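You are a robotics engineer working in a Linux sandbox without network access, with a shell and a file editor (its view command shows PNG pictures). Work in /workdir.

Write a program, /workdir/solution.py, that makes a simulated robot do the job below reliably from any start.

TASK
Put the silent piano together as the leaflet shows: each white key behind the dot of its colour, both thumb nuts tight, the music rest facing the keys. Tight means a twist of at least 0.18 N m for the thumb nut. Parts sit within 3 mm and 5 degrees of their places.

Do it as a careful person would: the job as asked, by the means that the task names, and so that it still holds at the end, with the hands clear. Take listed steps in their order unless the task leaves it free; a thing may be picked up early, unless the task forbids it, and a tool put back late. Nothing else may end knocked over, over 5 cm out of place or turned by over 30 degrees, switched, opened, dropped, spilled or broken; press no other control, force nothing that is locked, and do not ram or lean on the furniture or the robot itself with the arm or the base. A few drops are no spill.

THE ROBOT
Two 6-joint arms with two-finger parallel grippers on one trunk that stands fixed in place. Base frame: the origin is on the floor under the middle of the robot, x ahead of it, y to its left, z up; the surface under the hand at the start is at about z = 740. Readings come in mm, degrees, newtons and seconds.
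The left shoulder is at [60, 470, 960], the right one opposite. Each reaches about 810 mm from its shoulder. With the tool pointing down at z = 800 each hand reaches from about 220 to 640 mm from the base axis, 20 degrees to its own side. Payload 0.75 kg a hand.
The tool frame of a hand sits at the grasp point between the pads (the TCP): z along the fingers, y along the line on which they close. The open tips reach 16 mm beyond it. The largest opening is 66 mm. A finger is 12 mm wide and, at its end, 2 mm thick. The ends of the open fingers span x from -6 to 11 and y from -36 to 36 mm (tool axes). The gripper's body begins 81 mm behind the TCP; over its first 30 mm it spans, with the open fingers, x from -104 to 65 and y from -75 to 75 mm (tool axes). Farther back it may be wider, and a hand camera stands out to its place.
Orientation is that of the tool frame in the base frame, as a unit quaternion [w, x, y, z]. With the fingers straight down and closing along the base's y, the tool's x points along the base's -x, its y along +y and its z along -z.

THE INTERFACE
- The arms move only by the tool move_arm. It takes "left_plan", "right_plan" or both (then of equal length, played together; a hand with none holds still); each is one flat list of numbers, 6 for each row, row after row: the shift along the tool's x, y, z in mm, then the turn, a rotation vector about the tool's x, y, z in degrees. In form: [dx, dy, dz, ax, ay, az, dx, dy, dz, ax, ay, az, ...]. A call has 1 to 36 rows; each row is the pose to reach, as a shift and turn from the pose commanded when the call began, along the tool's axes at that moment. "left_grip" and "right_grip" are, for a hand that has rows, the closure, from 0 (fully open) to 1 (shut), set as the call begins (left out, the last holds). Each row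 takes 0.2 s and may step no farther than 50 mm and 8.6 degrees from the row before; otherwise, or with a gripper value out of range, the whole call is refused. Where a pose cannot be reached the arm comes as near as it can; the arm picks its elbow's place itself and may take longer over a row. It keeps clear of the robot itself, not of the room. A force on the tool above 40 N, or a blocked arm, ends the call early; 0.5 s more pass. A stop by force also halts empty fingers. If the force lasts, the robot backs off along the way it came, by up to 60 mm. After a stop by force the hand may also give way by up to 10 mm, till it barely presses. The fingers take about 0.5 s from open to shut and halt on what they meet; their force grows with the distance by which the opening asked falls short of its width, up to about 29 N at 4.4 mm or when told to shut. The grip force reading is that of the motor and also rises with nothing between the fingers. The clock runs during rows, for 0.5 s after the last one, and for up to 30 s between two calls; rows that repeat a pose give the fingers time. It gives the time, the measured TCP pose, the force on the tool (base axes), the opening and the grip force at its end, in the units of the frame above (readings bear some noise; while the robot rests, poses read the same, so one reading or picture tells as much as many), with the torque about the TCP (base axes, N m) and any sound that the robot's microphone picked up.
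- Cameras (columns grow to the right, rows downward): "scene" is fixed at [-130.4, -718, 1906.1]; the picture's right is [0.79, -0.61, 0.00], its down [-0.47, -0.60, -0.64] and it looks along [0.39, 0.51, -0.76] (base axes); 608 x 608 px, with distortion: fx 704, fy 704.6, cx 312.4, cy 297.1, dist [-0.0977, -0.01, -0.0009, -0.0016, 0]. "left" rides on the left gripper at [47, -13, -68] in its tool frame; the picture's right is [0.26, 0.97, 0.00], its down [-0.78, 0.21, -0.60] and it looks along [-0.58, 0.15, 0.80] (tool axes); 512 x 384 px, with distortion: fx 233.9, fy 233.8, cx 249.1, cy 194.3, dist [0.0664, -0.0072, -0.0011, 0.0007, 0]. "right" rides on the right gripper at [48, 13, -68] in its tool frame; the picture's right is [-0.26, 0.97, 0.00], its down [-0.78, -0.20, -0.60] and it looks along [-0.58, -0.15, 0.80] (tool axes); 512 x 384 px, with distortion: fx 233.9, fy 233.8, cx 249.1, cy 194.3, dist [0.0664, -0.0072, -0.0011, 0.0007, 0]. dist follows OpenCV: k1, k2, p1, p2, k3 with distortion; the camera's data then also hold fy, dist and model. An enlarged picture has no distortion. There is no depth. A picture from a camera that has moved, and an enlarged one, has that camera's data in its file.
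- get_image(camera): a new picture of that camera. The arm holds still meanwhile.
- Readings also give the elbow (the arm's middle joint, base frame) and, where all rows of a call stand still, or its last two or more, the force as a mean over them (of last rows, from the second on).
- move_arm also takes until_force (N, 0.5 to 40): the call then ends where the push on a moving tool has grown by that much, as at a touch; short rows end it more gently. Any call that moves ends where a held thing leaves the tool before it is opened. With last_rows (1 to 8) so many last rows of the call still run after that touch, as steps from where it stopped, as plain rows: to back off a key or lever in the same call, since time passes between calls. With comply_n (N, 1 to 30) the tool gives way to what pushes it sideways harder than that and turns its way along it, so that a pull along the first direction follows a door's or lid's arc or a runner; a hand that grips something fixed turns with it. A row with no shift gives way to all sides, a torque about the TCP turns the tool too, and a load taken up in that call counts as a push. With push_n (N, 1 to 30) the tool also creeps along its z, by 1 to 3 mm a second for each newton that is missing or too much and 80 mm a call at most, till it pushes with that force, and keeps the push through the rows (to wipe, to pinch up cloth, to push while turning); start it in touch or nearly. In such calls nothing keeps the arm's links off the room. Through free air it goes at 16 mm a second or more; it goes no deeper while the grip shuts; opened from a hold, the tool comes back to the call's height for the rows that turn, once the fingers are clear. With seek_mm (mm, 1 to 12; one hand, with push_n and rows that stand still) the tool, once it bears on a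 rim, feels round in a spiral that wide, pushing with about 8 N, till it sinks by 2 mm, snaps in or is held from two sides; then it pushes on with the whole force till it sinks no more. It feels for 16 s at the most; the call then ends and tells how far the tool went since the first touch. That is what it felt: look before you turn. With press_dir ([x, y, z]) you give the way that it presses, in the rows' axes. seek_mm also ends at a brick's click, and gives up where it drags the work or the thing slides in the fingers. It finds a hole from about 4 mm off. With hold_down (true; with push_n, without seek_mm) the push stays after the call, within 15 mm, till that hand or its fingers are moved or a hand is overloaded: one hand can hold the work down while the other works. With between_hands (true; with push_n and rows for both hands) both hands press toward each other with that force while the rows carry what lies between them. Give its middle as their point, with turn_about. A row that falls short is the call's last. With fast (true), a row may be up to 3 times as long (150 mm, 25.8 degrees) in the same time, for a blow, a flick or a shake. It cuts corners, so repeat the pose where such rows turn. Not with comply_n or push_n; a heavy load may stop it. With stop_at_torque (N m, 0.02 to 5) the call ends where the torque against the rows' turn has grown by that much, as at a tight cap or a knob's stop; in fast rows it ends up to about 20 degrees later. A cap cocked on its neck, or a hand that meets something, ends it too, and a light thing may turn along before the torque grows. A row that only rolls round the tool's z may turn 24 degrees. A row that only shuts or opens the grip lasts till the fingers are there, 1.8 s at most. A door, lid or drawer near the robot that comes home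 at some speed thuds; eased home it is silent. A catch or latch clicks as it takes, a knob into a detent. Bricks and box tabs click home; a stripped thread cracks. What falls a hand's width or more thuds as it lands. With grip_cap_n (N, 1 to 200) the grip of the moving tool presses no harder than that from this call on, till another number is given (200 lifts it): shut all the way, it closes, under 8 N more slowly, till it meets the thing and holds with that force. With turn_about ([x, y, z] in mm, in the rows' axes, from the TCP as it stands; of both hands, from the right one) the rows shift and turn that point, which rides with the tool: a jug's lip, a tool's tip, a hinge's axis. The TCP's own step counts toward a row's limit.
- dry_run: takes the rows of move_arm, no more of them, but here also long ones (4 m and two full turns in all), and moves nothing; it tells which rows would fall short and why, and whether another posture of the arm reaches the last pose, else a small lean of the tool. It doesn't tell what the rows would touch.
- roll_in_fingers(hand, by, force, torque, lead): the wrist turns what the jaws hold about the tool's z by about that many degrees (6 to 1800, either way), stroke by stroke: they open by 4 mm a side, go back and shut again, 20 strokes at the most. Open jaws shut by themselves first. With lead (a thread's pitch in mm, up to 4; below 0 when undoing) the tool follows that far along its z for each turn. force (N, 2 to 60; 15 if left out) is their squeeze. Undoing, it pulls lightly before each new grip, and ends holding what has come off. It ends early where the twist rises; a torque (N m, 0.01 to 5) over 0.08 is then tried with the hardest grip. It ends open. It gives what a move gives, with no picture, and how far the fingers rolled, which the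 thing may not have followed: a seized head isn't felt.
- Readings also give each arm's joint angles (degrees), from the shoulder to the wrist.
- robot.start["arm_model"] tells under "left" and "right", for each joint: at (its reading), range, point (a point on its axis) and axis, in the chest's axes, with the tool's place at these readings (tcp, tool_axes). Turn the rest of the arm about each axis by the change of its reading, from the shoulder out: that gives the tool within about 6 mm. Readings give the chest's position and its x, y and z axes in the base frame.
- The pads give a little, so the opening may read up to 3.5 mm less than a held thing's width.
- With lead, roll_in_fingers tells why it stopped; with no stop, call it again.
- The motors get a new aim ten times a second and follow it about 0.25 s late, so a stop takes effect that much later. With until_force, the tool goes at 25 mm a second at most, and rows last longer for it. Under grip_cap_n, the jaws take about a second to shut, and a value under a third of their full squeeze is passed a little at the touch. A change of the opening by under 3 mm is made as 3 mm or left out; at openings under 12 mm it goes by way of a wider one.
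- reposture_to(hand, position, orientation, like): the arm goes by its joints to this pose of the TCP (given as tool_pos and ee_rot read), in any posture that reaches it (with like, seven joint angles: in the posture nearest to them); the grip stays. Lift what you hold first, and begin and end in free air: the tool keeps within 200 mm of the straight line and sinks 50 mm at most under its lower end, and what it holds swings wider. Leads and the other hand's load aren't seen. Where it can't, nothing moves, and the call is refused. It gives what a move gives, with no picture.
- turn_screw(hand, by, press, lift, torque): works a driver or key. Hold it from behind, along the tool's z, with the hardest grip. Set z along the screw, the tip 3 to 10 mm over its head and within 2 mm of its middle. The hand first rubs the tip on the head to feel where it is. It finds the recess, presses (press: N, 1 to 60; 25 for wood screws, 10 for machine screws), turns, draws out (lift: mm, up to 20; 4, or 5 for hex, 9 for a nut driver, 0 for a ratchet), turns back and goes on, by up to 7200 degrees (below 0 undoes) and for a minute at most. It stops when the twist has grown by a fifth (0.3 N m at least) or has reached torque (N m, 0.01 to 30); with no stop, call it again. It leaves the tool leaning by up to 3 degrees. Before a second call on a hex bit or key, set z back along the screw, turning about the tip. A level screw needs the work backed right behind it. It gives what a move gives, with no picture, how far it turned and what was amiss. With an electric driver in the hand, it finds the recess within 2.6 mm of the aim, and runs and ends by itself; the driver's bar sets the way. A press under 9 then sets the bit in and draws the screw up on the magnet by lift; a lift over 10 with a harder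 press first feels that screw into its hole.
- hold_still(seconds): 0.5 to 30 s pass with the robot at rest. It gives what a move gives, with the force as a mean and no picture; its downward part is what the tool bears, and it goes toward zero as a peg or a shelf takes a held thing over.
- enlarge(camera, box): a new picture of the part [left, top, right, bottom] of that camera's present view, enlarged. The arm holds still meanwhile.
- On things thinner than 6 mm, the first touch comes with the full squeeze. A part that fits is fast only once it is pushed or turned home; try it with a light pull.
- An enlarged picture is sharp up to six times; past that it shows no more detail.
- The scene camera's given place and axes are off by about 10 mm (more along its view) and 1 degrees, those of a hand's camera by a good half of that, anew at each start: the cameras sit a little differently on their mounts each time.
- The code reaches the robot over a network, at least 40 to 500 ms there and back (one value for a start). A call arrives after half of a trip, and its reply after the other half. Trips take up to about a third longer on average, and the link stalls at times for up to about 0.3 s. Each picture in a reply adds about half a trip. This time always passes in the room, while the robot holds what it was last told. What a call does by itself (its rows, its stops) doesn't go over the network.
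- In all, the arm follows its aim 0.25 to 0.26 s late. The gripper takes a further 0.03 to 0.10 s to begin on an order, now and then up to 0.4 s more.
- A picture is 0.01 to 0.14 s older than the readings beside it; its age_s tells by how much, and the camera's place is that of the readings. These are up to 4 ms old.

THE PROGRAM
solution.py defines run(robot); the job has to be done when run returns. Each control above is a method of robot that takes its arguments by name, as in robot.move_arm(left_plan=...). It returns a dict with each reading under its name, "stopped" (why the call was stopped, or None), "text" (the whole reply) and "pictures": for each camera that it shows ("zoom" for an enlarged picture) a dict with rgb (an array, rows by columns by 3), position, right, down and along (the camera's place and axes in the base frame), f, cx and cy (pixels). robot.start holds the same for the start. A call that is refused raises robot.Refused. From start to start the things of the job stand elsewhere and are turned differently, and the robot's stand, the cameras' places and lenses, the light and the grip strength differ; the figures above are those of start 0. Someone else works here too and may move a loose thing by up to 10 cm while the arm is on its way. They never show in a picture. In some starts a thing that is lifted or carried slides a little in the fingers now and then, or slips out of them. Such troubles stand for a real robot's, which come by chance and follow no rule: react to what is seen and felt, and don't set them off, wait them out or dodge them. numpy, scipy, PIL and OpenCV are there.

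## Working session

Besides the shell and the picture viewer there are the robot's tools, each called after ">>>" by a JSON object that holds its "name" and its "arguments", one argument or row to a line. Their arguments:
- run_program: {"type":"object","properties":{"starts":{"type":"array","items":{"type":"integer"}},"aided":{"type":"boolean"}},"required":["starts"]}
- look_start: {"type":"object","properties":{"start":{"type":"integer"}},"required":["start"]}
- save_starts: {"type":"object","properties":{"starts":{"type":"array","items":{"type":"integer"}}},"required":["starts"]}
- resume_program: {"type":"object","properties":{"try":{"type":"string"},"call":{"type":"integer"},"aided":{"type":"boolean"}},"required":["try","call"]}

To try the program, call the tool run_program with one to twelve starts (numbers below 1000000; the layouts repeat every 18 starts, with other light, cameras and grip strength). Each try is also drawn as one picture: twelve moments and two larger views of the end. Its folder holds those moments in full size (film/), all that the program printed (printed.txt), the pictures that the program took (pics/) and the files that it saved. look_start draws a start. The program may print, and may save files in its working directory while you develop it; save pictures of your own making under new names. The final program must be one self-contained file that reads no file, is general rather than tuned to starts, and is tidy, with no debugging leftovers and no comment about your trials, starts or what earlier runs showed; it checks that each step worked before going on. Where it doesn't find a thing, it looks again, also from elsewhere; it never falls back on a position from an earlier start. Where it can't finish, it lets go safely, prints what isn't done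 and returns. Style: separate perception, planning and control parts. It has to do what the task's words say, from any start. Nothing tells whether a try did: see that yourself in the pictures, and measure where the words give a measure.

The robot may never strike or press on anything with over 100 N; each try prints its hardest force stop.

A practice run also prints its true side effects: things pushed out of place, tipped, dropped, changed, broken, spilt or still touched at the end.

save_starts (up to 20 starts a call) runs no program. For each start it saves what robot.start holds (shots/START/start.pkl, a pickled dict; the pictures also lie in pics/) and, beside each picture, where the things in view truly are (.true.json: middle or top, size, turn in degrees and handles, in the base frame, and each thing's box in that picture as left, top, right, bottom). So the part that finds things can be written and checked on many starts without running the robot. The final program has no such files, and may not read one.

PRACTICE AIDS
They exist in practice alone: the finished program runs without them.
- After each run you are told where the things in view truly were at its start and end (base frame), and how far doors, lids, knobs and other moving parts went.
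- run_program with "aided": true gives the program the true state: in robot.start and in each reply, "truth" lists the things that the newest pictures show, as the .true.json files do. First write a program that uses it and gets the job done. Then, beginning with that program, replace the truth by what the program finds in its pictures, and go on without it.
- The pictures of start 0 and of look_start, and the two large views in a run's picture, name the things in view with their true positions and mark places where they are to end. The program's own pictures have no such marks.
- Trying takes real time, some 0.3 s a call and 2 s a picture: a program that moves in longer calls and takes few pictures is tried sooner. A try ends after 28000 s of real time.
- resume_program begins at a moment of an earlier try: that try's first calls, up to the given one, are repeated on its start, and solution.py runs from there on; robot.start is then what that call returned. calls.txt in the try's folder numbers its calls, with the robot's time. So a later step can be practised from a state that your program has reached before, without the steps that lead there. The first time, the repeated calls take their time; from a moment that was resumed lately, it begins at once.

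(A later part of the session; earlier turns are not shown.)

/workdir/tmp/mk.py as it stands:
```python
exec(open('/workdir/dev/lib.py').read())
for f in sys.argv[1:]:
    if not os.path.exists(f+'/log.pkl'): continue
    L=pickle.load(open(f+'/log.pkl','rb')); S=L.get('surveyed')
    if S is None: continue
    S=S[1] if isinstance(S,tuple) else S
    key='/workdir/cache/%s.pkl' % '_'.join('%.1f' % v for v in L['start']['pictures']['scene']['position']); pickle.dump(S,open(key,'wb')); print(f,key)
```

>>> {"name": "run_program", "arguments": {
  "starts": [6,8,10,12,13,14,15,16,17,0,3,9],
  "aided": true
}}

```text
start 6: the program ran to its end; ended at 1414 s after 830 calls; force stops 0; side effects: none; picture: runs/016_start6/film.png
truly, at the start (base frame, mm): key bed middle [361.0, 49.0, 772.0], turned 85.0 degrees; red dot key middle [439.0, 434.0, 747.0], turned -88.0 degrees; black key middle [447.0, -215.0, 753.0], turned -89.0 degrees; orange dot key middle [418.0, 217.0, 747.0], turned -90.0 degrees; black key middle [444.0, -260.0, 753.0], turned -97.0 degrees; yellow dot key middle [475.0, 322.0, 747.0], turned 92.0 degrees; green dot key middle [396.0, -179.0, 747.0], turned -91.0 degrees; black key middle [435.0, -308.0, 753.0], turned -95.0 degrees; teal dot key middle [413.0, 525.0, 747.0], turned -99.0 degrees; black key middle [419.0, -349.0, 753.0], turned -91.0 degrees; blue dot key middle [436.0, -131.0, 747.0], turned -87.0 degrees; black key middle [447.0, -407.0, 753.0], turned -77.0 degrees; purple dot key middle [412.0, 378.0, 747.0], turned -87.0 degrees; pink dot key middle [391.0, 266.0, 747.0], turned -85.0 degrees; key rail middle [255.0, 476.0, 752.0], turned 90.0 degrees; music rest middle [220.0, -331.0, 782.0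], turned -87.0 degrees
truly, at the end (base frame, mm): key bed middle [359.0, 49.0, 772.0], turned 86.0 degrees; red dot key middle [345.0, -32.0, 771.0], turned 86.0 degrees; black key middle [321.0, -21.0, 777.0], turned 85.0 degrees; orange dot key middle [347.0, -9.0, 771.0], turned 86.0 degrees; black key middle [323.0, 7.0, 777.0], turned 86.0 degrees; yellow dot key middle [348.0, 14.0, 771.0], turned 86.0 degrees; green dot key middle [350.0, 38.0, 771.0], turned 85.0 degrees; black key middle [326.0, 48.0, 777.0], turned 85.0 degrees; teal dot key middle [352.0, 61.0, 771.0], turned 85.0 degrees; black key middle [328.0, 75.0, 777.0], turned 86.0 degrees; blue dot key middle [353.0, 85.0, 771.0], turned 85.0 degrees; black key middle [330.0, 102.0, 777.0], turned 86.0 degrees; purple dot key middle [355.0, 108.0, 771.0], turned 85.0 degrees; pink dot key middle [357.0, 131.0, 771.0], turned 86.0 degrees; key rail middle [317.0, 52.0, 796.0], turned -94.0 degrees; music rest middle [315.0, 53.0, 840.0], turned 86.0 degrees
survey 150; white 495; black 658; rail 703; nut 1380; rest 1409; real 7297 cpu 143 pics 219 mem 229

start 8: the program ran to its end; ended at 1443 s after 859 calls; force stops 0; side effects: none; picture: runs/016_start8/film.png
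truly, at the start (base frame, mm): key bed middle [462.0, -92.0, 772.0], turned -91.0 degrees; red dot key middle [547.0, 294.0, 747.0], turned -86.0 degrees; black key middle [495.0, -373.0, 753.0], turned -96.0 degrees; orange dot key middle [484.0, 66.0, 747.0], turned -87.0 degrees; black key middle [503.0, -417.0, 753.0], turned -92.0 degrees; yellow dot key middle [460.0, 184.0, 747.0], turned -91.0 degrees; green dot key middle [492.0, -324.0, 747.0], turned -92.0 degrees; black key middle [507.0, -452.0, 753.0], turned -92.0 degrees; teal dot key middle [453.0, 436.0, 747.0], turned 47.0 degrees; black key middle [522.0, -489.0, 753.0], turned -88.0 degrees; blue dot key middle [475.0, -253.0, 747.0], turned -85.0 degrees; black key middle [564.0, -575.0, 753.0], turned -97.0 degrees; purple dot key middle [504.0, 237.0, 747.0], turned -89.0 degrees; pink dot key middle [469.0, 125.0, 747.0], turned -86.0 degrees; key rail middle [264.0, 235.0, 752.0], turned -90.0 degrees; music rest middle [305.0, -514.0, 782.0], turned -108.0 degrees
truly, at the end (base frame, mm): key bed middle [445.0, -104.0, 772.0], turned -89.0 degrees; red dot key middle [453.0, -21.0, 771.0], turned -90.0 degrees; black key middle [478.0, -127.0, 777.0], turned -89.0 degrees; orange dot key middle [453.0, -45.0, 771.0], turned -90.0 degrees; black key middle [478.0, -100.0, 777.0], turned -90.0 degrees; yellow dot key middle [453.0, -68.0, 771.0], turned -90.0 degrees; green dot key middle [454.0, -92.0, 771.0], turned -90.0 degrees; black key middle [478.0, -154.0, 777.0], turned -90.0 degrees; teal dot key middle [453.0, -115.0, 771.0], turned -90.0 degrees; black key middle [478.0, -58.0, 777.0], turned -90.0 degrees; blue dot key middle [454.0, -139.0, 771.0], turned -90.0 degrees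; black key middle [478.0, -30.0, 777.0], turned -90.0 degrees; purple dot key middle [454.0, -162.0, 771.0], turned -90.0 degrees; pink dot key middle [454.0, -186.0, 771.0], turned -90.0 degrees; key rail middle [488.0, -104.0, 796.0], turned 91.0 degrees; music rest middle [491.0, -103.0, 840.0], turned -89.0 degrees
survey 142; white 547; black 773; rail 840; nut 1413; rest 1438; real 7164 cpu 180 pics 224 mem 248

start 10: the program ran to its end; ended at 1203 s after 714 calls; force stops 0; side effects: none; picture: runs/016_start10/film.png
truly, at the start (base frame, mm): key bed middle [402.0, -89.0, 772.0], turned -89.0 degrees; red dot key middle [447.0, 284.0, 747.0], turned -93.0 degrees; black key middle [478.0, -369.0, 753.0], turned -89.0 degrees; orange dot key middle [400.0, 68.0, 747.0], turned -93.0 degrees; black key middle [474.0, -411.0, 753.0], turned -90.0 degrees; yellow dot key middle [445.0, 182.0, 747.0], turned -93.0 degrees; green dot key middle [450.0, -324.0, 747.0], turned -94.0 degrees; black key middle [474.0, -453.0, 753.0], turned -95.0 degrees; teal dot key middle [443.0, 439.0, 747.0], turned 129.0 degrees; black key middle [443.0, -507.0, 753.0], turned -90.0 degrees; blue dot key middle [480.0, -253.0, 747.0], turned -87.0 degrees; black key middle [439.0, -555.0, 753.0], turned -99.0 degrees; purple dot key middle [418.0, 231.0, 747.0], turned -90.0 degrees; pink dot key middle [491.0, 124.0, 747.0], turned -94.0 degrees; key rail middle [224.0, 247.0, 752.0], turned -89.0 degrees; music rest middle [273.0, -464.0, 782.0], turned -109.0 degrees
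truly, at the end (base frame, mm): key bed middle [401.0, -88.0, 772.0], turned -89.0 degrees; red dot key middle [408.0, -6.0, 771.0], turned -89.0 degrees; black key middle [434.0, -43.0, 777.0], turned -89.0 degrees; orange dot key middle [409.0, -30.0, 771.0], turned -89.0 degrees; black key middle [434.0, -85.0, 777.0], turned -89.0 degrees; yellow dot key middle [409.0, -53.0, 771.0], turned -89.0 degrees; green dot key middle [409.0, -76.0, 771.0], turned -89.0 degrees; black key middle [435.0, -112.0, 777.0], turned -89.0 degrees; teal dot key middle [410.0, -100.0, 771.0], turned -89.0 degrees; black key middle [435.0, -138.0, 777.0], turned -89.0 degrees; blue dot key middle [410.0, -124.0, 771.0], turned -89.0 degrees; black key middle [433.0, -15.0, 777.0], turned -89.0 degrees; purple dot key middle [410.0, -147.0, 771.0], turned -89.0 degrees; pink dot key middle [410.0, -170.0, 771.0], turned -89.0 degrees; key rail middle [443.0, -88.0, 796.0], turned -89.0 degrees; music rest middle [445.0, -88.0, 840.0], turned -89.0 degrees
survey 122; white 424; black 585; rail 655; nut FAILED (1 left) the fingers didn't get around the thumb nut 1157; rest 1197; real 6334 cpu 171 pics 215 mem 227

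start 12: the program ran to its end; ended at 1332 s after 755 calls; force stops 0; side effects: none; picture: runs/016_start12/film.png
truly, at the start (base frame, mm): key bed middle [502.0, -49.0, 772.0], turned -84.0 degrees; red dot key middle [536.0, 326.0, 747.0], turned -87.0 degrees; black key middle [528.0, -326.0, 753.0], turned -91.0 degrees; orange dot key middle [479.0, 120.0, 747.0], turned -87.0 degrees; black key middle [580.0, -363.0, 753.0], turned -92.0 degrees; yellow dot key middle [524.0, 242.0, 747.0], turned -89.0 degrees; green dot key middle [494.0, -273.0, 747.0], turned -84.0 degrees; black key middle [577.0, -408.0, 753.0], turned -87.0 degrees; teal dot key middle [443.0, 422.0, 747.0], turned -90.0 degrees; black key middle [535.0, -453.0, 753.0], turned -94.0 degrees; blue dot key middle [518.0, -215.0, 747.0], turned -90.0 degrees; black key middle [499.0, -538.0, 753.0], turned -95.0 degrees; purple dot key middle [517.0, 281.0, 747.0], turned -90.0 degrees; pink dot key middle [578.0, 171.0, 747.0], turned 91.0 degrees; key rail middle [676.0, 478.0, 752.0], turned -177.0 degrees; music rest middle [368.0, -429.0, 782.0], turned -117.0 degrees
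truly, at the end (base frame, mm): key bed middle [501.0, -47.0, 772.0], turned -84.0 degrees; red dot key middle [502.0, 36.0, 771.0], turned -84.0 degrees; black key middle [536.0, -67.0, 777.0], turned -84.0 degrees; orange dot key middle [504.0, 12.0, 771.0], turned -84.0 degrees; black key middle [539.0, -94.0, 777.0], turned -84.0 degrees; yellow dot key middle [506.0, -11.0, 771.0], turned -84.0 degrees; green dot key middle [508.0, -35.0, 771.0], turned -84.0 degrees; black key middle [534.0, -41.0, 777.0], turned -84.0 degrees; teal dot key middle [511.0, -58.0, 771.0], turned -84.0 degrees; black key middle [530.0, 1.0, 777.0], turned -84.0 degrees; blue dot key middle [513.0, -82.0, 771.0], turned -84.0 degrees; black key middle [527.0, 28.0, 777.0], turned -84.0 degrees; purple dot key middle [515.0, -105.0, 771.0], turned -84.0 degrees; pink dot key middle [517.0, -128.0, 771.0], turned -84.0 degrees; key rail middle [545.0, -42.0, 796.0], turned 96.0 degrees; music rest middle [546.0, -42.0, 840.0], turned -84.0 degrees
survey 162; white 504; black 670; rail 731; nut 1293; rest 1327; real 7048 cpu 135 pics 199 mem 210

start 13: the program ran to its end; ended at 1537 s after 899 calls; force stops 0; side effects: none; picture: runs/016_start13/film.png
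truly, at the start (base frame, mm): key bed middle [450.0, -96.0, 772.0], turned -87.0 degrees; red dot key middle [518.0, 275.0, 747.0], turned -90.0 degrees; black key middle [502.0, -367.0, 753.0], turned -90.0 degrees; orange dot key middle [521.0, 78.0, 747.0], turned -91.0 degrees; black key middle [581.0, -404.0, 753.0], turned -94.0 degrees; yellow dot key middle [580.0, 170.0, 747.0], turned -85.0 degrees; green dot key middle [491.0, -322.0, 747.0], turned -95.0 degrees; black key middle [524.0, -451.0, 753.0], turned -98.0 degrees; teal dot key middle [590.0, 385.0, 747.0], turned -72.0 degrees; black key middle [518.0, -506.0, 753.0], turned -92.0 degrees; blue dot key middle [506.0, -264.0, 747.0], turned -95.0 degrees; black key middle [554.0, -571.0, 753.0], turned -88.0 degrees; purple dot key middle [527.0, 231.0, 747.0], turned -92.0 degrees; pink dot key middle [518.0, 120.0, 747.0], turned -90.0 degrees; key rail middle [336.0, 250.0, 752.0], turned -81.0 degrees; music rest middle [369.0, -503.0, 782.0], turned -100.0 degrees
truly, at the end (base frame, mm): key bed middle [446.0, -97.0, 772.0], turned -86.0 degrees; red dot key middle [449.0, -14.0, 771.0], turned -86.0 degrees; black key middle [479.0, -91.0, 777.0], turned -86.0 degrees; orange dot key middle [450.0, -38.0, 771.0], turned -86.0 degrees; black key middle [476.0, -50.0, 777.0], turned -86.0 degrees; yellow dot key middle [452.0, -61.0, 771.0], turned -86.0 degrees; green dot key middle [454.0, -84.0, 771.0], turned -86.0 degrees; black key middle [483.0, -145.0, 777.0], turned -85.0 degrees; teal dot key middle [456.0, -108.0, 771.0], turned -86.0 degrees; black key middle [474.0, -22.0, 777.0], turned -86.0 degrees; blue dot key middle [458.0, -131.0, 771.0], turned -86.0 degrees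; black key middle [481.0, -118.0, 777.0], turned -86.0 degrees; purple dot key middle [459.0, -155.0, 771.0], turned -86.0 degrees; pink dot key middle [461.0, -178.0, 771.0], turned -86.0 degrees; key rail middle [489.0, -94.0, 796.0], turned -86.0 degrees; music rest middle [491.0, -93.0, 840.0], turned -86.0 degrees
survey 145; white 565; black 785; rail 834; nut 1382; rest 1532; real 7687 cpu 169 pics 243 mem 224

start 14: the program ran to its end; ended at 1271 s after 698 calls; force stops 0; side effects: none; picture: runs/016_start14/film.png
truly, at the start (base frame, mm): key bed middle [425.0, -101.0, 772.0], turned -85.0 degrees; red dot key middle [468.0, 292.0, 747.0], turned -79.0 degrees; black key middle [520.0, -371.0, 753.0], turned -85.0 degrees; orange dot key middle [475.0, 82.0, 747.0], turned -92.0 degrees; black key middle [503.0, -424.0, 753.0], turned -91.0 degrees; yellow dot key middle [461.0, 177.0, 747.0], turned -87.0 degrees; green dot key middle [480.0, -316.0, 747.0], turned -96.0 degrees; black key middle [498.0, -456.0, 753.0], turned -88.0 degrees; teal dot key middle [484.0, 410.0, 747.0], turned 72.0 degrees; black key middle [509.0, -488.0, 753.0], turned -90.0 degrees; blue dot key middle [468.0, -265.0, 747.0], turned -90.0 degrees; black key middle [513.0, -558.0, 753.0], turned -90.0 degrees; purple dot key middle [467.0, 231.0, 747.0], turned -90.0 degrees; pink dot key middle [468.0, 128.0, 747.0], turned -90.0 degrees; key rail middle [297.0, 223.0, 752.0], turned -95.0 degrees; music rest middle [320.0, -522.0, 782.0], turned -78.0 degrees
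truly, at the end (base frame, mm): key bed middle [418.0, -103.0, 772.0], turned -83.0 degrees; red dot key middle [416.0, -20.0, 771.0], turned -83.0 degrees; black key middle [457.0, -149.0, 777.0], turned -83.0 degrees; orange dot key middle [420.0, -43.0, 771.0], turned -84.0 degrees; black key middle [454.0, -122.0, 777.0], turned -83.0 degrees; yellow dot key middle [423.0, -67.0, 771.0], turned -83.0 degrees; green dot key middle [425.0, -90.0, 771.0], turned -83.0 degrees; black key middle [451.0, -96.0, 777.0], turned -83.0 degrees; teal dot key middle [428.0, -114.0, 771.0], turned -83.0 degrees; black key middle [442.0, -27.0, 777.0], turned -83.0 degrees; blue dot key middle [431.0, -137.0, 771.0], turned -83.0 degrees; black key middle [446.0, -54.0, 777.0], turned -84.0 degrees; purple dot key middle [434.0, -160.0, 771.0], turned -83.0 degrees; pink dot key middle [437.0, -183.0, 771.0], turned -83.0 degrees; key rail middle [460.0, -98.0, 796.0], turned -83.0 degrees; music rest middle [463.0, -98.0, 840.0], turned -83.0 degrees
survey 135; white 445; black 612; rail 652; nut 1240; rest 1266; real 6906 cpu 129 pics 190 mem 212

start 15: the program ran to its end; ended at 1491 s after 894 calls; force stops 1, the hardest at 40 N; side effects: none; picture: runs/016_start15/film.png
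truly, at the start (base frame, mm): key bed middle [457.0, -91.0, 772.0], turned -91.0 degrees; red dot key middle [461.0, 278.0, 747.0], turned -88.0 degrees; black key middle [488.0, -374.0, 753.0], turned -91.0 degrees; orange dot key middle [468.0, 67.0, 747.0], turned -90.0 degrees; black key middle [496.0, -422.0, 753.0], turned -91.0 degrees; yellow dot key middle [527.0, 167.0, 747.0], turned -94.0 degrees; green dot key middle [463.0, -322.0, 747.0], turned -91.0 degrees; black key middle [505.0, -459.0, 753.0], turned -95.0 degrees; teal dot key middle [583.0, 343.0, 747.0], turned 89.0 degrees; black key middle [536.0, -511.0, 753.0], turned -91.0 degrees; blue dot key middle [479.0, -264.0, 747.0], turned -85.0 degrees; black key middle [512.0, -583.0, 753.0], turned -89.0 degrees; purple dot key middle [464.0, 230.0, 747.0], turned -89.0 degrees; pink dot key middle [474.0, 113.0, 747.0], turned -87.0 degrees; key rail middle [272.0, 106.0, 752.0], turned -85.0 degrees; music rest middle [354.0, -490.0, 782.0], turned -85.0 degrees
truly, at the end (base frame, mm): key bed middle [458.0, -90.0, 772.0], turned -91.0 degrees; red dot key middle [468.0, -7.0, 771.0], turned -91.0 degrees; black key middle [491.0, -114.0, 777.0], turned -91.0 degrees; orange dot key middle [468.0, -31.0, 771.0], turned -91.0 degrees; black key middle [490.0, -141.0, 777.0], turned -91.0 degrees; yellow dot key middle [467.0, -55.0, 771.0], turned -91.0 degrees; green dot key middle [467.0, -78.0, 771.0], turned -91.0 degrees; black key middle [492.0, -18.0, 777.0], turned -91.0 degrees; teal dot key middle [466.0, -102.0, 771.0], turned -91.0 degrees; black key middle [492.0, -45.0, 777.0], turned -91.0 degrees; blue dot key middle [466.0, -125.0, 771.0], turned -91.0 degrees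; black key middle [491.0, -87.0, 777.0], turned -91.0 degrees; purple dot key middle [466.0, -148.0, 771.0], turned -91.0 degrees; pink dot key middle [465.0, -172.0, 771.0], turned -91.0 degrees; key rail middle [501.0, -91.0, 796.0], turned -91.0 degrees; music rest middle [503.0, -91.0, 840.0], turned -91.0 degrees
survey 140; white 506; black 724; rail 775; nut 1456; rest 1487; real 7461 cpu 161 pics 245 mem 225

start 16: the program ran to its end; ended at 1430 s after 735 calls; force stops 0; side effects: none; picture: runs/016_start16/film.png
truly, at the start (base frame, mm): key bed middle [512.0, -153.0, 772.0], turned -85.0 degrees; red dot key middle [517.0, 225.0, 747.0], turned -90.0 degrees; black key middle [542.0, -418.0, 753.0], turned -90.0 degrees; orange dot key middle [521.0, 30.0, 747.0], turned -90.0 degrees; black key middle [539.0, -471.0, 753.0], turned -88.0 degrees; yellow dot key middle [518.0, 140.0, 747.0], turned -92.0 degrees; green dot key middle [560.0, -374.0, 747.0], turned -94.0 degrees; black key middle [519.0, -511.0, 753.0], turned -90.0 degrees; teal dot key middle [474.0, 395.0, 747.0], turned 150.0 degrees; black key middle [673.0, -551.0, 753.0], turned -93.0 degrees; blue dot key middle [518.0, -315.0, 747.0], turned -90.0 degrees; black key middle [499.0, -629.0, 753.0], turned -79.0 degrees; purple dot key middle [517.0, 181.0, 747.0], turned -90.0 degrees; pink dot key middle [516.0, 75.0, 747.0], turned -87.0 degrees; key rail middle [341.0, 124.0, 752.0], turned -95.0 degrees; music rest middle [331.0, -543.0, 782.0], turned -89.0 degrees
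truly, at the end (base frame, mm): key bed middle [513.0, -154.0, 772.0], turned -85.0 degrees; red dot key middle [514.0, -71.0, 771.0], turned -85.0 degrees; black key middle [542.0, -418.0, 753.0], turned -90.0 degrees; orange dot key middle [516.0, -94.0, 771.0], turned -85.0 degrees; black key middle [581.0, -353.0, 753.0], turned -88.0 degrees; yellow dot key middle [518.0, -118.0, 771.0], turned -85.0 degrees; green dot key middle [520.0, -141.0, 771.0], turned -85.0 degrees; black key middle [519.0, -511.0, 753.0], turned -90.0 degrees; teal dot key middle [522.0, -165.0, 771.0], turned -85.0 degrees; black key middle [673.0, -551.0, 753.0], turned -93.0 degrees; blue dot key middle [524.0, -188.0, 771.0], turned -85.0 degrees; black key middle [499.0, -629.0, 753.0], turned -79.0 degrees; purple dot key middle [526.0, -211.0, 771.0], turned -85.0 degrees; pink dot key middle [528.0, -235.0, 771.0], turned -85.0 degrees; key rail middle [556.0, -149.0, 796.0], turned -85.0 degrees; music rest middle [558.0, -149.0, 840.0], turned -85.0 degrees
survey 155; white 725; black FAILED (5 left) the fingers didn't close on the black key 828; rail 941; nut FAILED (1 left) the fingers didn't get around the thumb nut 1388; rest 1424; real 6092 cpu 175 pics 205 mem 243

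start 17: the program ran to its end; ended at 1265 s after 655 calls; force stops 1, the hardest at 40 N; side effects: none; picture: runs/016_start17/film.png
truly, at the start (base frame, mm): key bed middle [534.0, -53.0, 772.0], turned -88.0 degrees; red dot key middle [518.0, 325.0, 747.0], turned -90.0 degrees; black key middle [521.0, -312.0, 753.0], turned -88.0 degrees; orange dot key middle [541.0, 129.0, 747.0], turned -92.0 degrees; black key middle [587.0, -362.0, 753.0], turned -85.0 degrees; yellow dot key middle [580.0, 226.0, 747.0], turned -86.0 degrees; green dot key middle [545.0, -271.0, 747.0], turned -92.0 degrees; black key middle [561.0, -405.0, 753.0], turned -88.0 degrees; teal dot key middle [605.0, 461.0, 747.0], turned 140.0 degrees; black key middle [521.0, -447.0, 753.0], turned -84.0 degrees; blue dot key middle [520.0, -214.0, 747.0], turned -90.0 degrees; black key middle [553.0, -531.0, 753.0], turned -97.0 degrees; purple dot key middle [587.0, 281.0, 747.0], turned -89.0 degrees; pink dot key middle [517.0, 173.0, 747.0], turned -91.0 degrees; key rail middle [338.0, 229.0, 752.0], turned 85.0 degrees; music rest middle [344.0, -452.0, 782.0], turned -115.0 degrees
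truly, at the end (base frame, mm): key bed middle [535.0, -53.0, 772.0], turned -88.0 degrees; red dot key middle [540.0, 29.0, 771.0], turned -88.0 degrees; black key middle [571.0, -103.0, 777.0], turned -87.0 degrees; orange dot key middle [542.0, 6.0, 771.0], turned -88.0 degrees; black key middle [569.0, -76.0, 777.0], turned -87.0 degrees; yellow dot key middle [543.0, -18.0, 771.0], turned -88.0 degrees; green dot key middle [544.0, -42.0, 771.0], turned -88.0 degrees; black key middle [567.0, -7.0, 777.0], turned -88.0 degrees; teal dot key middle [544.0, -65.0, 771.0], turned -88.0 degrees; black key middle [568.0, -48.0, 777.0], turned -88.0 degrees; blue dot key middle [545.0, -89.0, 771.0], turned -88.0 degrees; black key middle [565.0, 20.0, 777.0], turned -88.0 degrees; purple dot key middle [546.0, -112.0, 771.0], turned -88.0 degrees; pink dot key middle [547.0, -135.0, 771.0], turned -88.0 degrees; key rail middle [578.0, -52.0, 796.0], turned 92.0 degrees; music rest middle [344.0, -452.0, 782.0], turned -115.0 degrees
survey 158; white 598; black 894; rail 957; solution.py:1393: RuntimeWarning: invalid value encountered in cast
  cells = np.clip(points[..., :2] - self.ORIGIN + 0.5, 0, np.array(self.SIZE) - 1).astype(int)
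py", line 1924, in travel
    self.go(arm, goal, opening)
    ~~~~~~~^^^^^^^^^^^^^^^^^^^^
  File "solution.py", line 1929, in go
    way = route(arm.chain, Relief(self.scene), arm.q, goal, max(arm.opening, opening or 0), load)
  File "solution.py", line 1464, in route
    lifts = [max(0.0, 18 - relief.room(T, points)) for T in ends]
                           ~~~~~~~~~~~^^^^^^^^^^^
  File "solution.py", line 1414, in room
    return (world[..., 2] - TABLE_Z - (self.wide if wide else self.near)[self.cells(world)]).min(-1)
                                      ~~~~~~~~~~~~~~~~~~~~~~~~~~~~~~~~~~^^^^^^^^^^^^^^^^^^^
IndexError: index -9223372036854775808 is out of bounds for axis 0 with size 900

real 5250 cpu 187 pics 207 mem 248

start 0: the program ran to its end; ended at 1807 s after 852 calls; force stops 1, the hardest at 40 N; side effects: none; picture: runs/016_start0/film.png
truly, at the start (base frame, mm): key bed middle [433.0, 51.0, 772.0], turned -84.0 degrees; red dot key middle [433.0, 425.0, 747.0], turned -89.0 degrees; black key middle [450.0, -223.0, 753.0], turned -89.0 degrees; orange dot key middle [418.0, 217.0, 747.0], turned -90.0 degrees; black key middle [537.0, -269.0, 753.0], turned -90.0 degrees; yellow dot key middle [418.0, 327.0, 747.0], turned -90.0 degrees; green dot key middle [460.0, -166.0, 747.0], turned -90.0 degrees; black key middle [459.0, -314.0, 753.0], turned -93.0 degrees; teal dot key middle [488.0, 553.0, 747.0], turned -123.0 degrees; black key middle [442.0, -347.0, 753.0], turned -90.0 degrees; blue dot key middle [438.0, -119.0, 747.0], turned -93.0 degrees; black key middle [472.0, -431.0, 753.0], turned -108.0 degrees; purple dot key middle [459.0, 374.0, 747.0], turned -89.0 degrees; pink dot key middle [469.0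, 272.0, 747.0], turned -86.0 degrees; key rail middle [228.0, 420.0, 752.0], turned 82.0 degrees; music rest middle [284.0, -289.0, 782.0], turned -117.0 degrees
truly, at the end (base frame, mm): key bed middle [424.0, 42.0, 772.0], turned -89.0 degrees; red dot key middle [431.0, 124.0, 771.0], turned -89.0 degrees; black key middle [456.0, 115.0, 777.0], turned -89.0 degrees; orange dot key middle [431.0, 100.0, 771.0], turned -89.0 degrees; black key middle [458.0, -8.0, 777.0], turned -89.0 degrees; yellow dot key middle [432.0, 77.0, 771.0], turned -89.0 degrees; green dot key middle [432.0, 54.0, 771.0], turned -89.0 degrees; black key middle [456.0, 87.0, 777.0], turned -89.0 degrees; teal dot key middle [432.0, 31.0, 771.0], turned -89.0 degrees; black key middle [457.0, 46.0, 777.0], turned -89.0 degrees; blue dot key middle [433.0, 7.0, 771.0], turned -89.0 degrees; black key middle [457.0, 19.0, 777.0], turned -89.0 degrees; purple dot key middle [433.0, -17.0, 771.0], turned -89.0 degrees; pink dot key middle [434.0, -40.0, 771.0], turned -89.0 degrees; key rail middle [467.0, 43.0, 796.0], turned -89.0 degrees; music rest middle [469.0, 43.0, 840.0], turned -89.0 degrees
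survey 146; white 449; black 1163; rail 1217; nut FAILED (1 left) the fingers didn't get around the thumb nut 1751; rest 1800; real 7799 cpu 242 pics 238 mem 264

start 3: the program ran to its end; ended at 888 s after 477 calls; force stops 0; side effects: none; picture: runs/016_start3/film.png
truly, at the start (base frame, mm): key bed middle [365.0, -41.0, 772.0], turned -86.0 degrees; red dot key middle [433.0, 327.0, 747.0], turned -88.0 degrees; black key middle [379.0, -326.0, 753.0], turned -89.0 degrees; orange dot key middle [408.0, 136.0, 747.0], turned -90.0 degrees; black key middle [445.0, -373.0, 753.0], turned -89.0 degrees; yellow dot key middle [430.0, 236.0, 747.0], turned -91.0 degrees; green dot key middle [435.0, -276.0, 747.0], turned -88.0 degrees; black key middle [422.0, -405.0, 753.0], turned -88.0 degrees; teal dot key middle [541.0, 385.0, 747.0], turned -97.0 degrees; black key middle [455.0, -446.0, 753.0], turned -91.0 degrees; blue dot key middle [427.0, -222.0, 747.0], turned -91.0 degrees; black key middle [567.0, -491.0, 753.0], turned -94.0 degrees; purple dot key middle [417.0, 281.0, 747.0], turned -90.0 degrees; pink dot key middle [426.0, 179.0, 747.0], turned -90.0 degrees; key rail middle [241.0, 233.0, 752.0], turned -94.0 degrees; music rest middle [258.0, -447.0, 782.0], turned -75.0 degrees
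truly, at the end (base frame, mm): key bed middle [365.0, -41.0, 772.0], turned -86.0 degrees; red dot key middle [368.0, 42.0, 771.0], turned -86.0 degrees; black key middle [398.0, -35.0, 777.0], turned -86.0 degrees; orange dot key middle [370.0, 18.0, 771.0], turned -86.0 degrees; black key middle [395.0, 6.0, 777.0], turned -86.0 degrees; yellow dot key middle [372.0, -5.0, 771.0], turned -86.0 degrees; green dot key middle [373.0, -29.0, 771.0], turned -86.0 degrees; black key middle [402.0, -89.0, 777.0], turned -86.0 degrees; teal dot key middle [375.0, -52.0, 771.0], turned -86.0 degrees; black key middle [400.0, -62.0, 777.0], turned -86.0 degrees; blue dot key middle [376.0, -75.0, 771.0], turned -86.0 degrees; black key middle [393.0, 34.0, 777.0], turned -86.0 degrees; purple dot key middle [378.0, -99.0, 771.0], turned -86.0 degrees; pink dot key middle [379.0, -122.0, 771.0], turned -86.0 degrees; key rail middle [409.0, -37.0, 796.0], turned -86.0 degrees; music rest middle [410.0, -38.0, 840.0], turned -86.0 degrees
survey 137; white 482; black 618; rail 675; nut FAILED (1 left) no hand can get the thumb nut to its place 850; rest 883; real 4231 cpu 106 pics 141 mem 211

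start 9: the program ran to its end; ended at 1704 s after 791 calls; force stops 3, the hardest at 40 N; side effects: none; picture: runs/016_start9/film.png
truly, at the start (base frame, mm): key bed middle [532.0, -149.0, 772.0], turned -87.0 degrees; red dot key middle [514.0, 240.0, 747.0], turned -90.0 degrees; black key middle [552.0, -424.0, 753.0], turned -92.0 degrees; orange dot key middle [444.0, 32.0, 747.0], turned -84.0 degrees; black key middle [536.0, -464.0, 753.0], turned -90.0 degrees; yellow dot key middle [517.0, 128.0, 747.0], turned -90.0 degrees; green dot key middle [509.0, -380.0, 747.0], turned -93.0 degrees; black key middle [531.0, -513.0, 753.0], turned -87.0 degrees; teal dot key middle [509.0, 325.0, 747.0], turned -67.0 degrees; black key middle [519.0, -561.0, 753.0], turned -90.0 degrees; blue dot key middle [602.0, -324.0, 747.0], turned -95.0 degrees; black key middle [446.0, -613.0, 753.0], turned -98.0 degrees; purple dot key middle [563.0, 169.0, 747.0], turned -90.0 degrees; pink dot key middle [560.0, 86.0, 747.0], turned -89.0 degrees; key rail middle [343.0, 198.0, 752.0], turned -86.0 degrees; music rest middle [355.0, -489.0, 782.0], turned -95.0 degrees
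truly, at the end (base frame, mm): key bed middle [478.0, -329.0, 772.0], turned -24.0 degrees; red dot key middle [406.0, -288.0, 771.0], turned -24.0 degrees; black key middle [488.0, -297.0, 777.0], turned -24.0 degrees; orange dot key middle [428.0, -297.0, 771.0], turned -24.0 degrees; black key middle [424.0, -269.0, 777.0], turned -24.0 degrees; yellow dot key middle [449.0, -306.0, 771.0], turned -24.0 degrees; green dot key middle [470.0, -316.0, 771.0], turned -24.0 degrees; black key middle [450.0, -280.0, 777.0], turned -24.0 degrees; teal dot key middle [493.0, -325.0, 771.0], turned -24.0 degrees; black key middle [513.0, -308.0, 777.0], turned -24.0 degrees; blue dot key middle [514.0, -335.0, 771.0], turned -24.0 degrees; black key middle [538.0, -319.0, 777.0], turned -24.0 degrees; purple dot key middle [535.0, -344.0, 771.0], turned -24.0 degrees; pink dot key middle [556.0, -354.0, 771.0], turned -24.0 degrees; key rail middle [494.0, -290.0, 796.0], turned -24.0 degrees; music rest middle [495.0, -288.0, 840.0], turned -24.0 degrees
survey 198; white 630; black 952; rail 1041; nut 1665; rest 1699; real 7909 cpu 156 pics 206 mem 219
```

```bash
cd /workdir && python3 tmp/mk.py runs/016_* >/dev/null; for s in 6 8 10 12 13 14 15 16 17 0 3 9; do echo "== $s"; grep -E "TROUBLE|SCREW|RUB|DRAG|HAND OVER" runs/016_start$s/notes.txt | cut -c1-150 | awk '{k=$0; sub(/^\[[0-9 ]*\] /,"",k); if(k==p){n++} else {if(n)print "    x",n; n=0; print}; p=k} END{if(n)print "    x",n}'; done
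```

```text
== 6
[99 227] TROUBLE in insert the left arm was stopped in row 5 (left hand): the held thing left the tool; the commanded pose is now the measured one
[123 272] TROUBLE in confirm the teal key isn't where it was
[309 622]   RUB
[439 842] TROUBLE in sweep the right arm was stopped in row 10 (right hand): the torque grew by the amount asked; the commanded pose is now the measur
[484 900] TROUBLE in fetch the fingers didn't get beside the thumb nut
    x 2
== 8
[135 299] TROUBLE in set_down the left arm was stopped in row 6 (left hand): the held thing left the tool; the commanded pose is now the measured one
[228 478]   RUB
[320 638] TROUBLE in insert the black key isn't on its pins
[325 645] TROUBLE in step the black key isn't on its pins
    x 1
[338 672] TROUBLE in set_down the right arm was stopped in row 5 (right hand): the held thing left the tool; the commanded pose is now the measured on
[347 698] TROUBLE in fetch the black key has moved
[532 1005] TROUBLE in sweep the right arm was stopped in row 8 (right hand): the torque grew by the amount asked; the commanded pose is now the measur
[826 1397] TROUBLE in sweep the right arm was stopped in row 3 (right hand): the torque grew by the amount asked; the commanded pose is now the measur
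== 10
[293 544] TROUBLE in confirm the black key isn't where it was
[329 618] TROUBLE in fetch the key rail has moved
[461 832] TROUBLE in sweep the right arm was stopped in row 16 (right hand): the held thing left the tool; the commanded pose is now the measured one
[466 837] TROUBLE in insert the key bed isn't where it was
[481 863] TROUBLE in step the fingers didn't get around the thumb nut
    x 1
[505 896] TROUBLE in sweep the right arm was stopped in row 9 (right hand): the held thing left the tool; the commanded pose is now the measured one
[588 1033] TROUBLE in insert the fingers didn't get around the thumb nut
[601 1047] TROUBLE in step the fingers didn't get around the thumb nut
    x 7
== 12
[87 221]   RUB
    x 1
[440 837] TROUBLE in insert the fingers didn't get around the thumb nut
[500 920] TROUBLE in sweep the right arm was stopped in row 7 (right hand): the torque grew by the amount asked; the commanded pose is now the measure
[708 1266] TROUBLE in sweep the left arm was stopped in row 3 (left hand): the torque grew by the amount asked; the commanded pose is now the measured
== 13
[112 241] TROUBLE in insert the red key doesn't sink to its seat
[128 262] TROUBLE in step the red key doesn't sink to its seat
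    x 1
[223 408] TROUBLE in insert the right arm was stopped in row 5 (right hand): the held thing left the tool; the commanded pose is now the measured one
[320 589]   RUB
    x 1
[366 663] TROUBLE in confirm the black key isn't where it was
[387 719]   RUB
    x 1
[533 965] TROUBLE in sweep the right arm was stopped in row 10 (right hand): the torque grew by the amount asked; the commanded pose is now the measur
[749 1318] TROUBLE in insert the fingers didn't close on the thumb nut
[772 1351] TROUBLE in sweep the right arm was stopped in row 3 (right hand): the torque grew by the amount asked; the commanded pose is now the measur
[818 1414]   RUB
    x 1
[825 1423] TROUBLE in lower the music rest didn't go over its pins
[837 1440]   RUB
    x 1
[844 1449] TROUBLE in lower the music rest didn't go over its pins
[866 1486]   RUB
    x 1
[873 1495] TROUBLE in lower the music rest didn't go over its pins
== 14
[60 157]   RUB
    x 3
[439 833] TROUBLE in sweep the right arm was stopped in row 7 (right hand): the torque grew by the amount asked; the commanded pose is now the measure
[639 1186] TROUBLE in insert the fingers didn't get around the thumb nut
[652 1205] TROUBLE in sweep the right arm was stopped in row 9 (right hand): the torque grew by the amount asked; the commanded pose is now the measur
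== 15
[50 150] TROUBLE in confirm the blue key isn't where it was
[119 267]   RUB
    x 5
[375 755] TROUBLE in lower the key rail didn't go over its pins
[500 941] TROUBLE in sweep the right arm was stopped in row 14 (right hand): the held thing left the tool; the commanded pose is now the measured one
[509 952] TROUBLE in insert the fingers didn't get around the thumb nut
[522 970] TROUBLE in sweep the right arm was stopped in row 7 (right hand): the torque grew by the amount asked; the commanded pose is now the measure
[565 1037] TROUBLE in ease the left arm was stopped in row 7 (left hand): the force on the tool passed its limit at 40 N (the readings are from after 
[576 1049] TROUBLE in insert the thumb nut didn't go on its stud
    x 1
[616 1102] TROUBLE in insert the fingers didn't get around the thumb nut
[701 1223] TROUBLE in step the fingers didn't get around the thumb nut
    x 2
[848 1430] TROUBLE in sweep the left arm was stopped in row 6 (left hand): the torque grew by the amount asked; the commanded pose is now the measured
== 16
[68 179]   RUB
[97 227] TROUBLE in insert the right arm was stopped in row 4 (right hand): the held thing left the tool; the commanded pose is now the measured one
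[105 249] TROUBLE in confirm the orange key isn't where it was
[124 292]   RUB
    x 1
[248 571] TROUBLE in insert the right arm was stopped in row 10 (right hand): the held thing left the tool; the commanded pose is now the measured one
[319 730] TROUBLE in confirm the black key isn't where it was
[329 756] TROUBLE in fetch the fingers didn't close on the black key
[332 760] TROUBLE in fetch the black key has moved
    x 2
[344 782] TROUBLE in fetch the fingers didn't close on the black key
    x 1
[353 798] TROUBLE in confirm the black key isn't where it was
[363 828] TROUBLE in fetch the fingers didn't close on the black key
    x 2
[379 855] TROUBLE in fetch the black key has moved
[382 860] TROUBLE in confirm the black key isn't where it was
[389 884] TROUBLE in fetch the black key has moved
[529 1114] TROUBLE in sweep the right arm was stopped in row 14 (right hand): the torque grew by the amount asked; the commanded pose is now the measu
[569 1178] TROUBLE in insert the fingers didn't get around the thumb nut
[590 1208] TROUBLE in step the fingers didn't get around the thumb nut
    x 7
== 17
[82 213] TROUBLE in lower the green key didn't go over its pins
[97 232] TROUBLE in insert the green key isn't on its pins
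[102 238] TROUBLE in step the green key isn't on its pins
[108 250] TROUBLE in fetch the fingers didn't close on the green key
[111 253] TROUBLE in fetch the green key has moved
[130 283] TROUBLE in insert the right arm was stopped in row 4 (right hand): the held thing left the tool; the commanded pose is now the measured one
[342 666] TROUBLE in confirm the black key isn't where it was
[350 693] TROUBLE in fetch the fingers didn't close on the black key
    x 1
[359 706] TROUBLE in fetch the black key has moved
[365 718] TROUBLE in fetch the fingers didn't close on the black key
[368 723] TROUBLE in fetch the black key has moved
[429 836] TROUBLE in confirm the black key isn't where it was
[537 1049] TROUBLE in insert the fingers didn't get around the thumb nut
[572 1115] TROUBLE in step the fingers didn't get around the thumb nut
    x 3
[653 1263] TROUBLE in ease the right arm was stopped in row 4 (right hand): the force on the tool passed its limit at 40 N (the readings are from afte
== 0
[84 226] TROUBLE in insert the left arm was stopped in row 4 (left hand): the held thing left the tool; the commanded pose is now the measured one
[136 328]   RUB
    x 1
[203 460] TROUBLE in confirm the black key isn't where it was
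[237 541]   RUB
    x 1
[244 552] TROUBLE in lower the black key didn't go over its pins
[255 571]   RUB
[282 627] TROUBLE in insert the left arm was stopped in row 2 (left hand): the held thing left the tool; the commanded pose is now the measured one
[296 664] TROUBLE in insert the left arm was stopped in row 6 (left hand): the held thing left the tool; the commanded pose is now the measured one
[317 718]   RUB
[376 862] TROUBLE in insert the left arm was stopped in row 19 (left hand): the held thing left the tool; the commanded pose is now the measured one
[383 879] TROUBLE in fetch the black key has moved
[389 892] TROUBLE in fetch the fingers didn't close on the black key
[396 904] HAND OVER black key
[410 943] TROUBLE in hand_over the fingers didn't close on the black key
[411 944] HAND OVER black key
[415 959] TROUBLE in hand_over the right arm was stopped in row 34 (right hand): the arm was blocked (hand on something outside); the commanded pose i
[418 963] HAND OVER black key
[432 1000] TROUBLE in hand_over the fingers didn't close on the black key
[434 1003] HAND OVER black key
[436 1012] TROUBLE in set_down the left arm was stopped in row 11 (left hand): the held thing left the tool; the commanded pose is now the measured on
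[447 1066] TROUBLE in fetch the black key has moved
[457 1090] HAND OVER black key
[626 1417] TROUBLE in sweep the left arm was stopped in row 5 (left hand): the torque grew by the amount asked; the commanded pose is now the measured
[667 1494] TROUBLE in insert the thumb nut didn't go on its stud
[686 1529] TROUBLE in insert the thumb nut doesn't come over its pins
    x 1
[736 1623] TROUBLE in insert the fingers didn't get around the thumb nut
[747 1639] TROUBLE in step the fingers didn't get around the thumb nut
    x 7
[827 1754] TROUBLE in fetch the right arm was stopped in row 5 (right hand): the force on the tool passed its limit at 40 N (the readings are from aft
== 3
[93 218] TROUBLE in lower the yellow key didn't go over its pins
[118 256]   RUB
    x 1
[219 452] TROUBLE in fetch the fingers didn't get beside the purple key
[457 846] TROUBLE in step no hand can get the thumb nut to its place
    x 8
== 9
[135 353]   RUB
[147 382] TROUBLE in fetch the fingers didn't get beside the yellow key
[315 742] TROUBLE in insert the right arm was stopped in row 1 (right hand): the held thing left the tool; the commanded pose is now the measured one
[337 803]   RUB
[410 973] TROUBLE in set_down the left arm was stopped in row 7 (left hand): the held thing left the tool; the commanded pose is now the measured one
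[548 1248] TROUBLE in sweep the right arm was stopped in row 5 (right hand): the torque grew by the amount asked; the commanded pose is now the measur
[578 1303] TROUBLE in insert the thumb nut didn't go on its stud
    x 3
[631 1402] TROUBLE in sight_on_bed the key bed isn't where it was
[634 1408] TROUBLE in look_from the right arm was stopped in row 5 (right hand): the force on the tool passed its limit at 40 N (the readings are from
    x 1
[642 1422] TROUBLE in look_from the right arm was stopped in row 7 (right hand): the force on the tool passed its limit at 40 N (the readings are from
[646 1429] TROUBLE in look_from the right arm was stopped in row 8 (right hand): the held thing left the tool; the commanded pose is now the measured 
[748 1633] TROUBLE in sweep the right arm was stopped in row 11 (right hand): the torque grew by the amount asked; the commanded pose is now the measu
```

```bash
cd /workdir && awk -F'[][ ]' '$2>=560 && $2<=606' runs/016_start10/notes.txt | cut -c1-170; grep SCREW runs/016_*/notes.txt | cut -c10-100
```

```text
[561 997]   ease [-0.96  1.31 -1.64  0.35  0.27  0.09] dq [ 0.01  0.04  0.24  0.02  0.16 -0.09] [-1  1  1 -1 -1  1]
[563 999]   grip 0.0 -> 24.2
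[567 1005]   grip 35.5 -> 35.2
[571 1012]   ease [-0.26 -0.28  0.34  0.09 -0.24 -0.07] dq [-0.12 -0.14  0.2   0.24 -0.15 -0.07] [-1  1  1 -1 -1  1]
[573 1014]   ease [ 0.89 -0.53 -0.4  -0.21 -0.11 -0.02] dq [ 0.05  0.11 -0.13 -0.06 -0.2   0.08] [-1  1  1 -1 -1  1]
[575 1016]   grip 0.0 -> 24.2
[579 1022]   grip 35.5 -> 35.2
[583 1028]   ease [ 5.88  3.68 10.13 -0.21 -0.36  0.56] dq [ 0.62 -0.61 -0.73  0.14  0.95  0.04] [-1  1  1 -1 -1  1]
[585 1031]   ease [ 8.73  2.9  14.35 -0.86 -0.92  0.55] dq [ 0.78 -1.11 -0.56  0.14  0.41  0.22] [-1  1  1 -1 -1  1]
[587 1033]   ease [-0.41  1.08 -2.82  0.28  0.02  0.58] dq [-0.02  0.03  0.48  0.16 -0.29 -0.61] [-1  1  1 -1 -1  1]
[588 1033] TROUBLE in insert the fingers didn't get around the thumb nut
[589 1035]   grip 35.5 -> 35.1
[593 1039]   grip 35.5 -> 35.2
[594 1041]   ease [-1.91 -1.53 -5.05  0.09  0.34 -0.13] dq [-0.17  0.7  -0.42 -0.21  0.   -0.02] [-1  1  1 -1 -1  1]
[596 1044]   ease [-2.8  -0.13 -4.67  0.35  0.53 -0.15] dq [-0.16  0.43  0.04 -0.18  0.14  0.02] [-1  1  1 -1 -1  1]
[598 1046]   ease [-2.03 -0.18 -4.5   0.28  0.33 -0.28] dq [-0.14  0.37  0.13 -0.07 -0.07  0.15] [-1  1  1 -1 -1  1]
[600 1047] hold_still None []
[601 1047] TROUBLE in step the fingers didn't get around the thumb nut
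[602 1049]   grip 35.5 -> 35.2
[606 1053]   grip 35.5 -> 35.2
```

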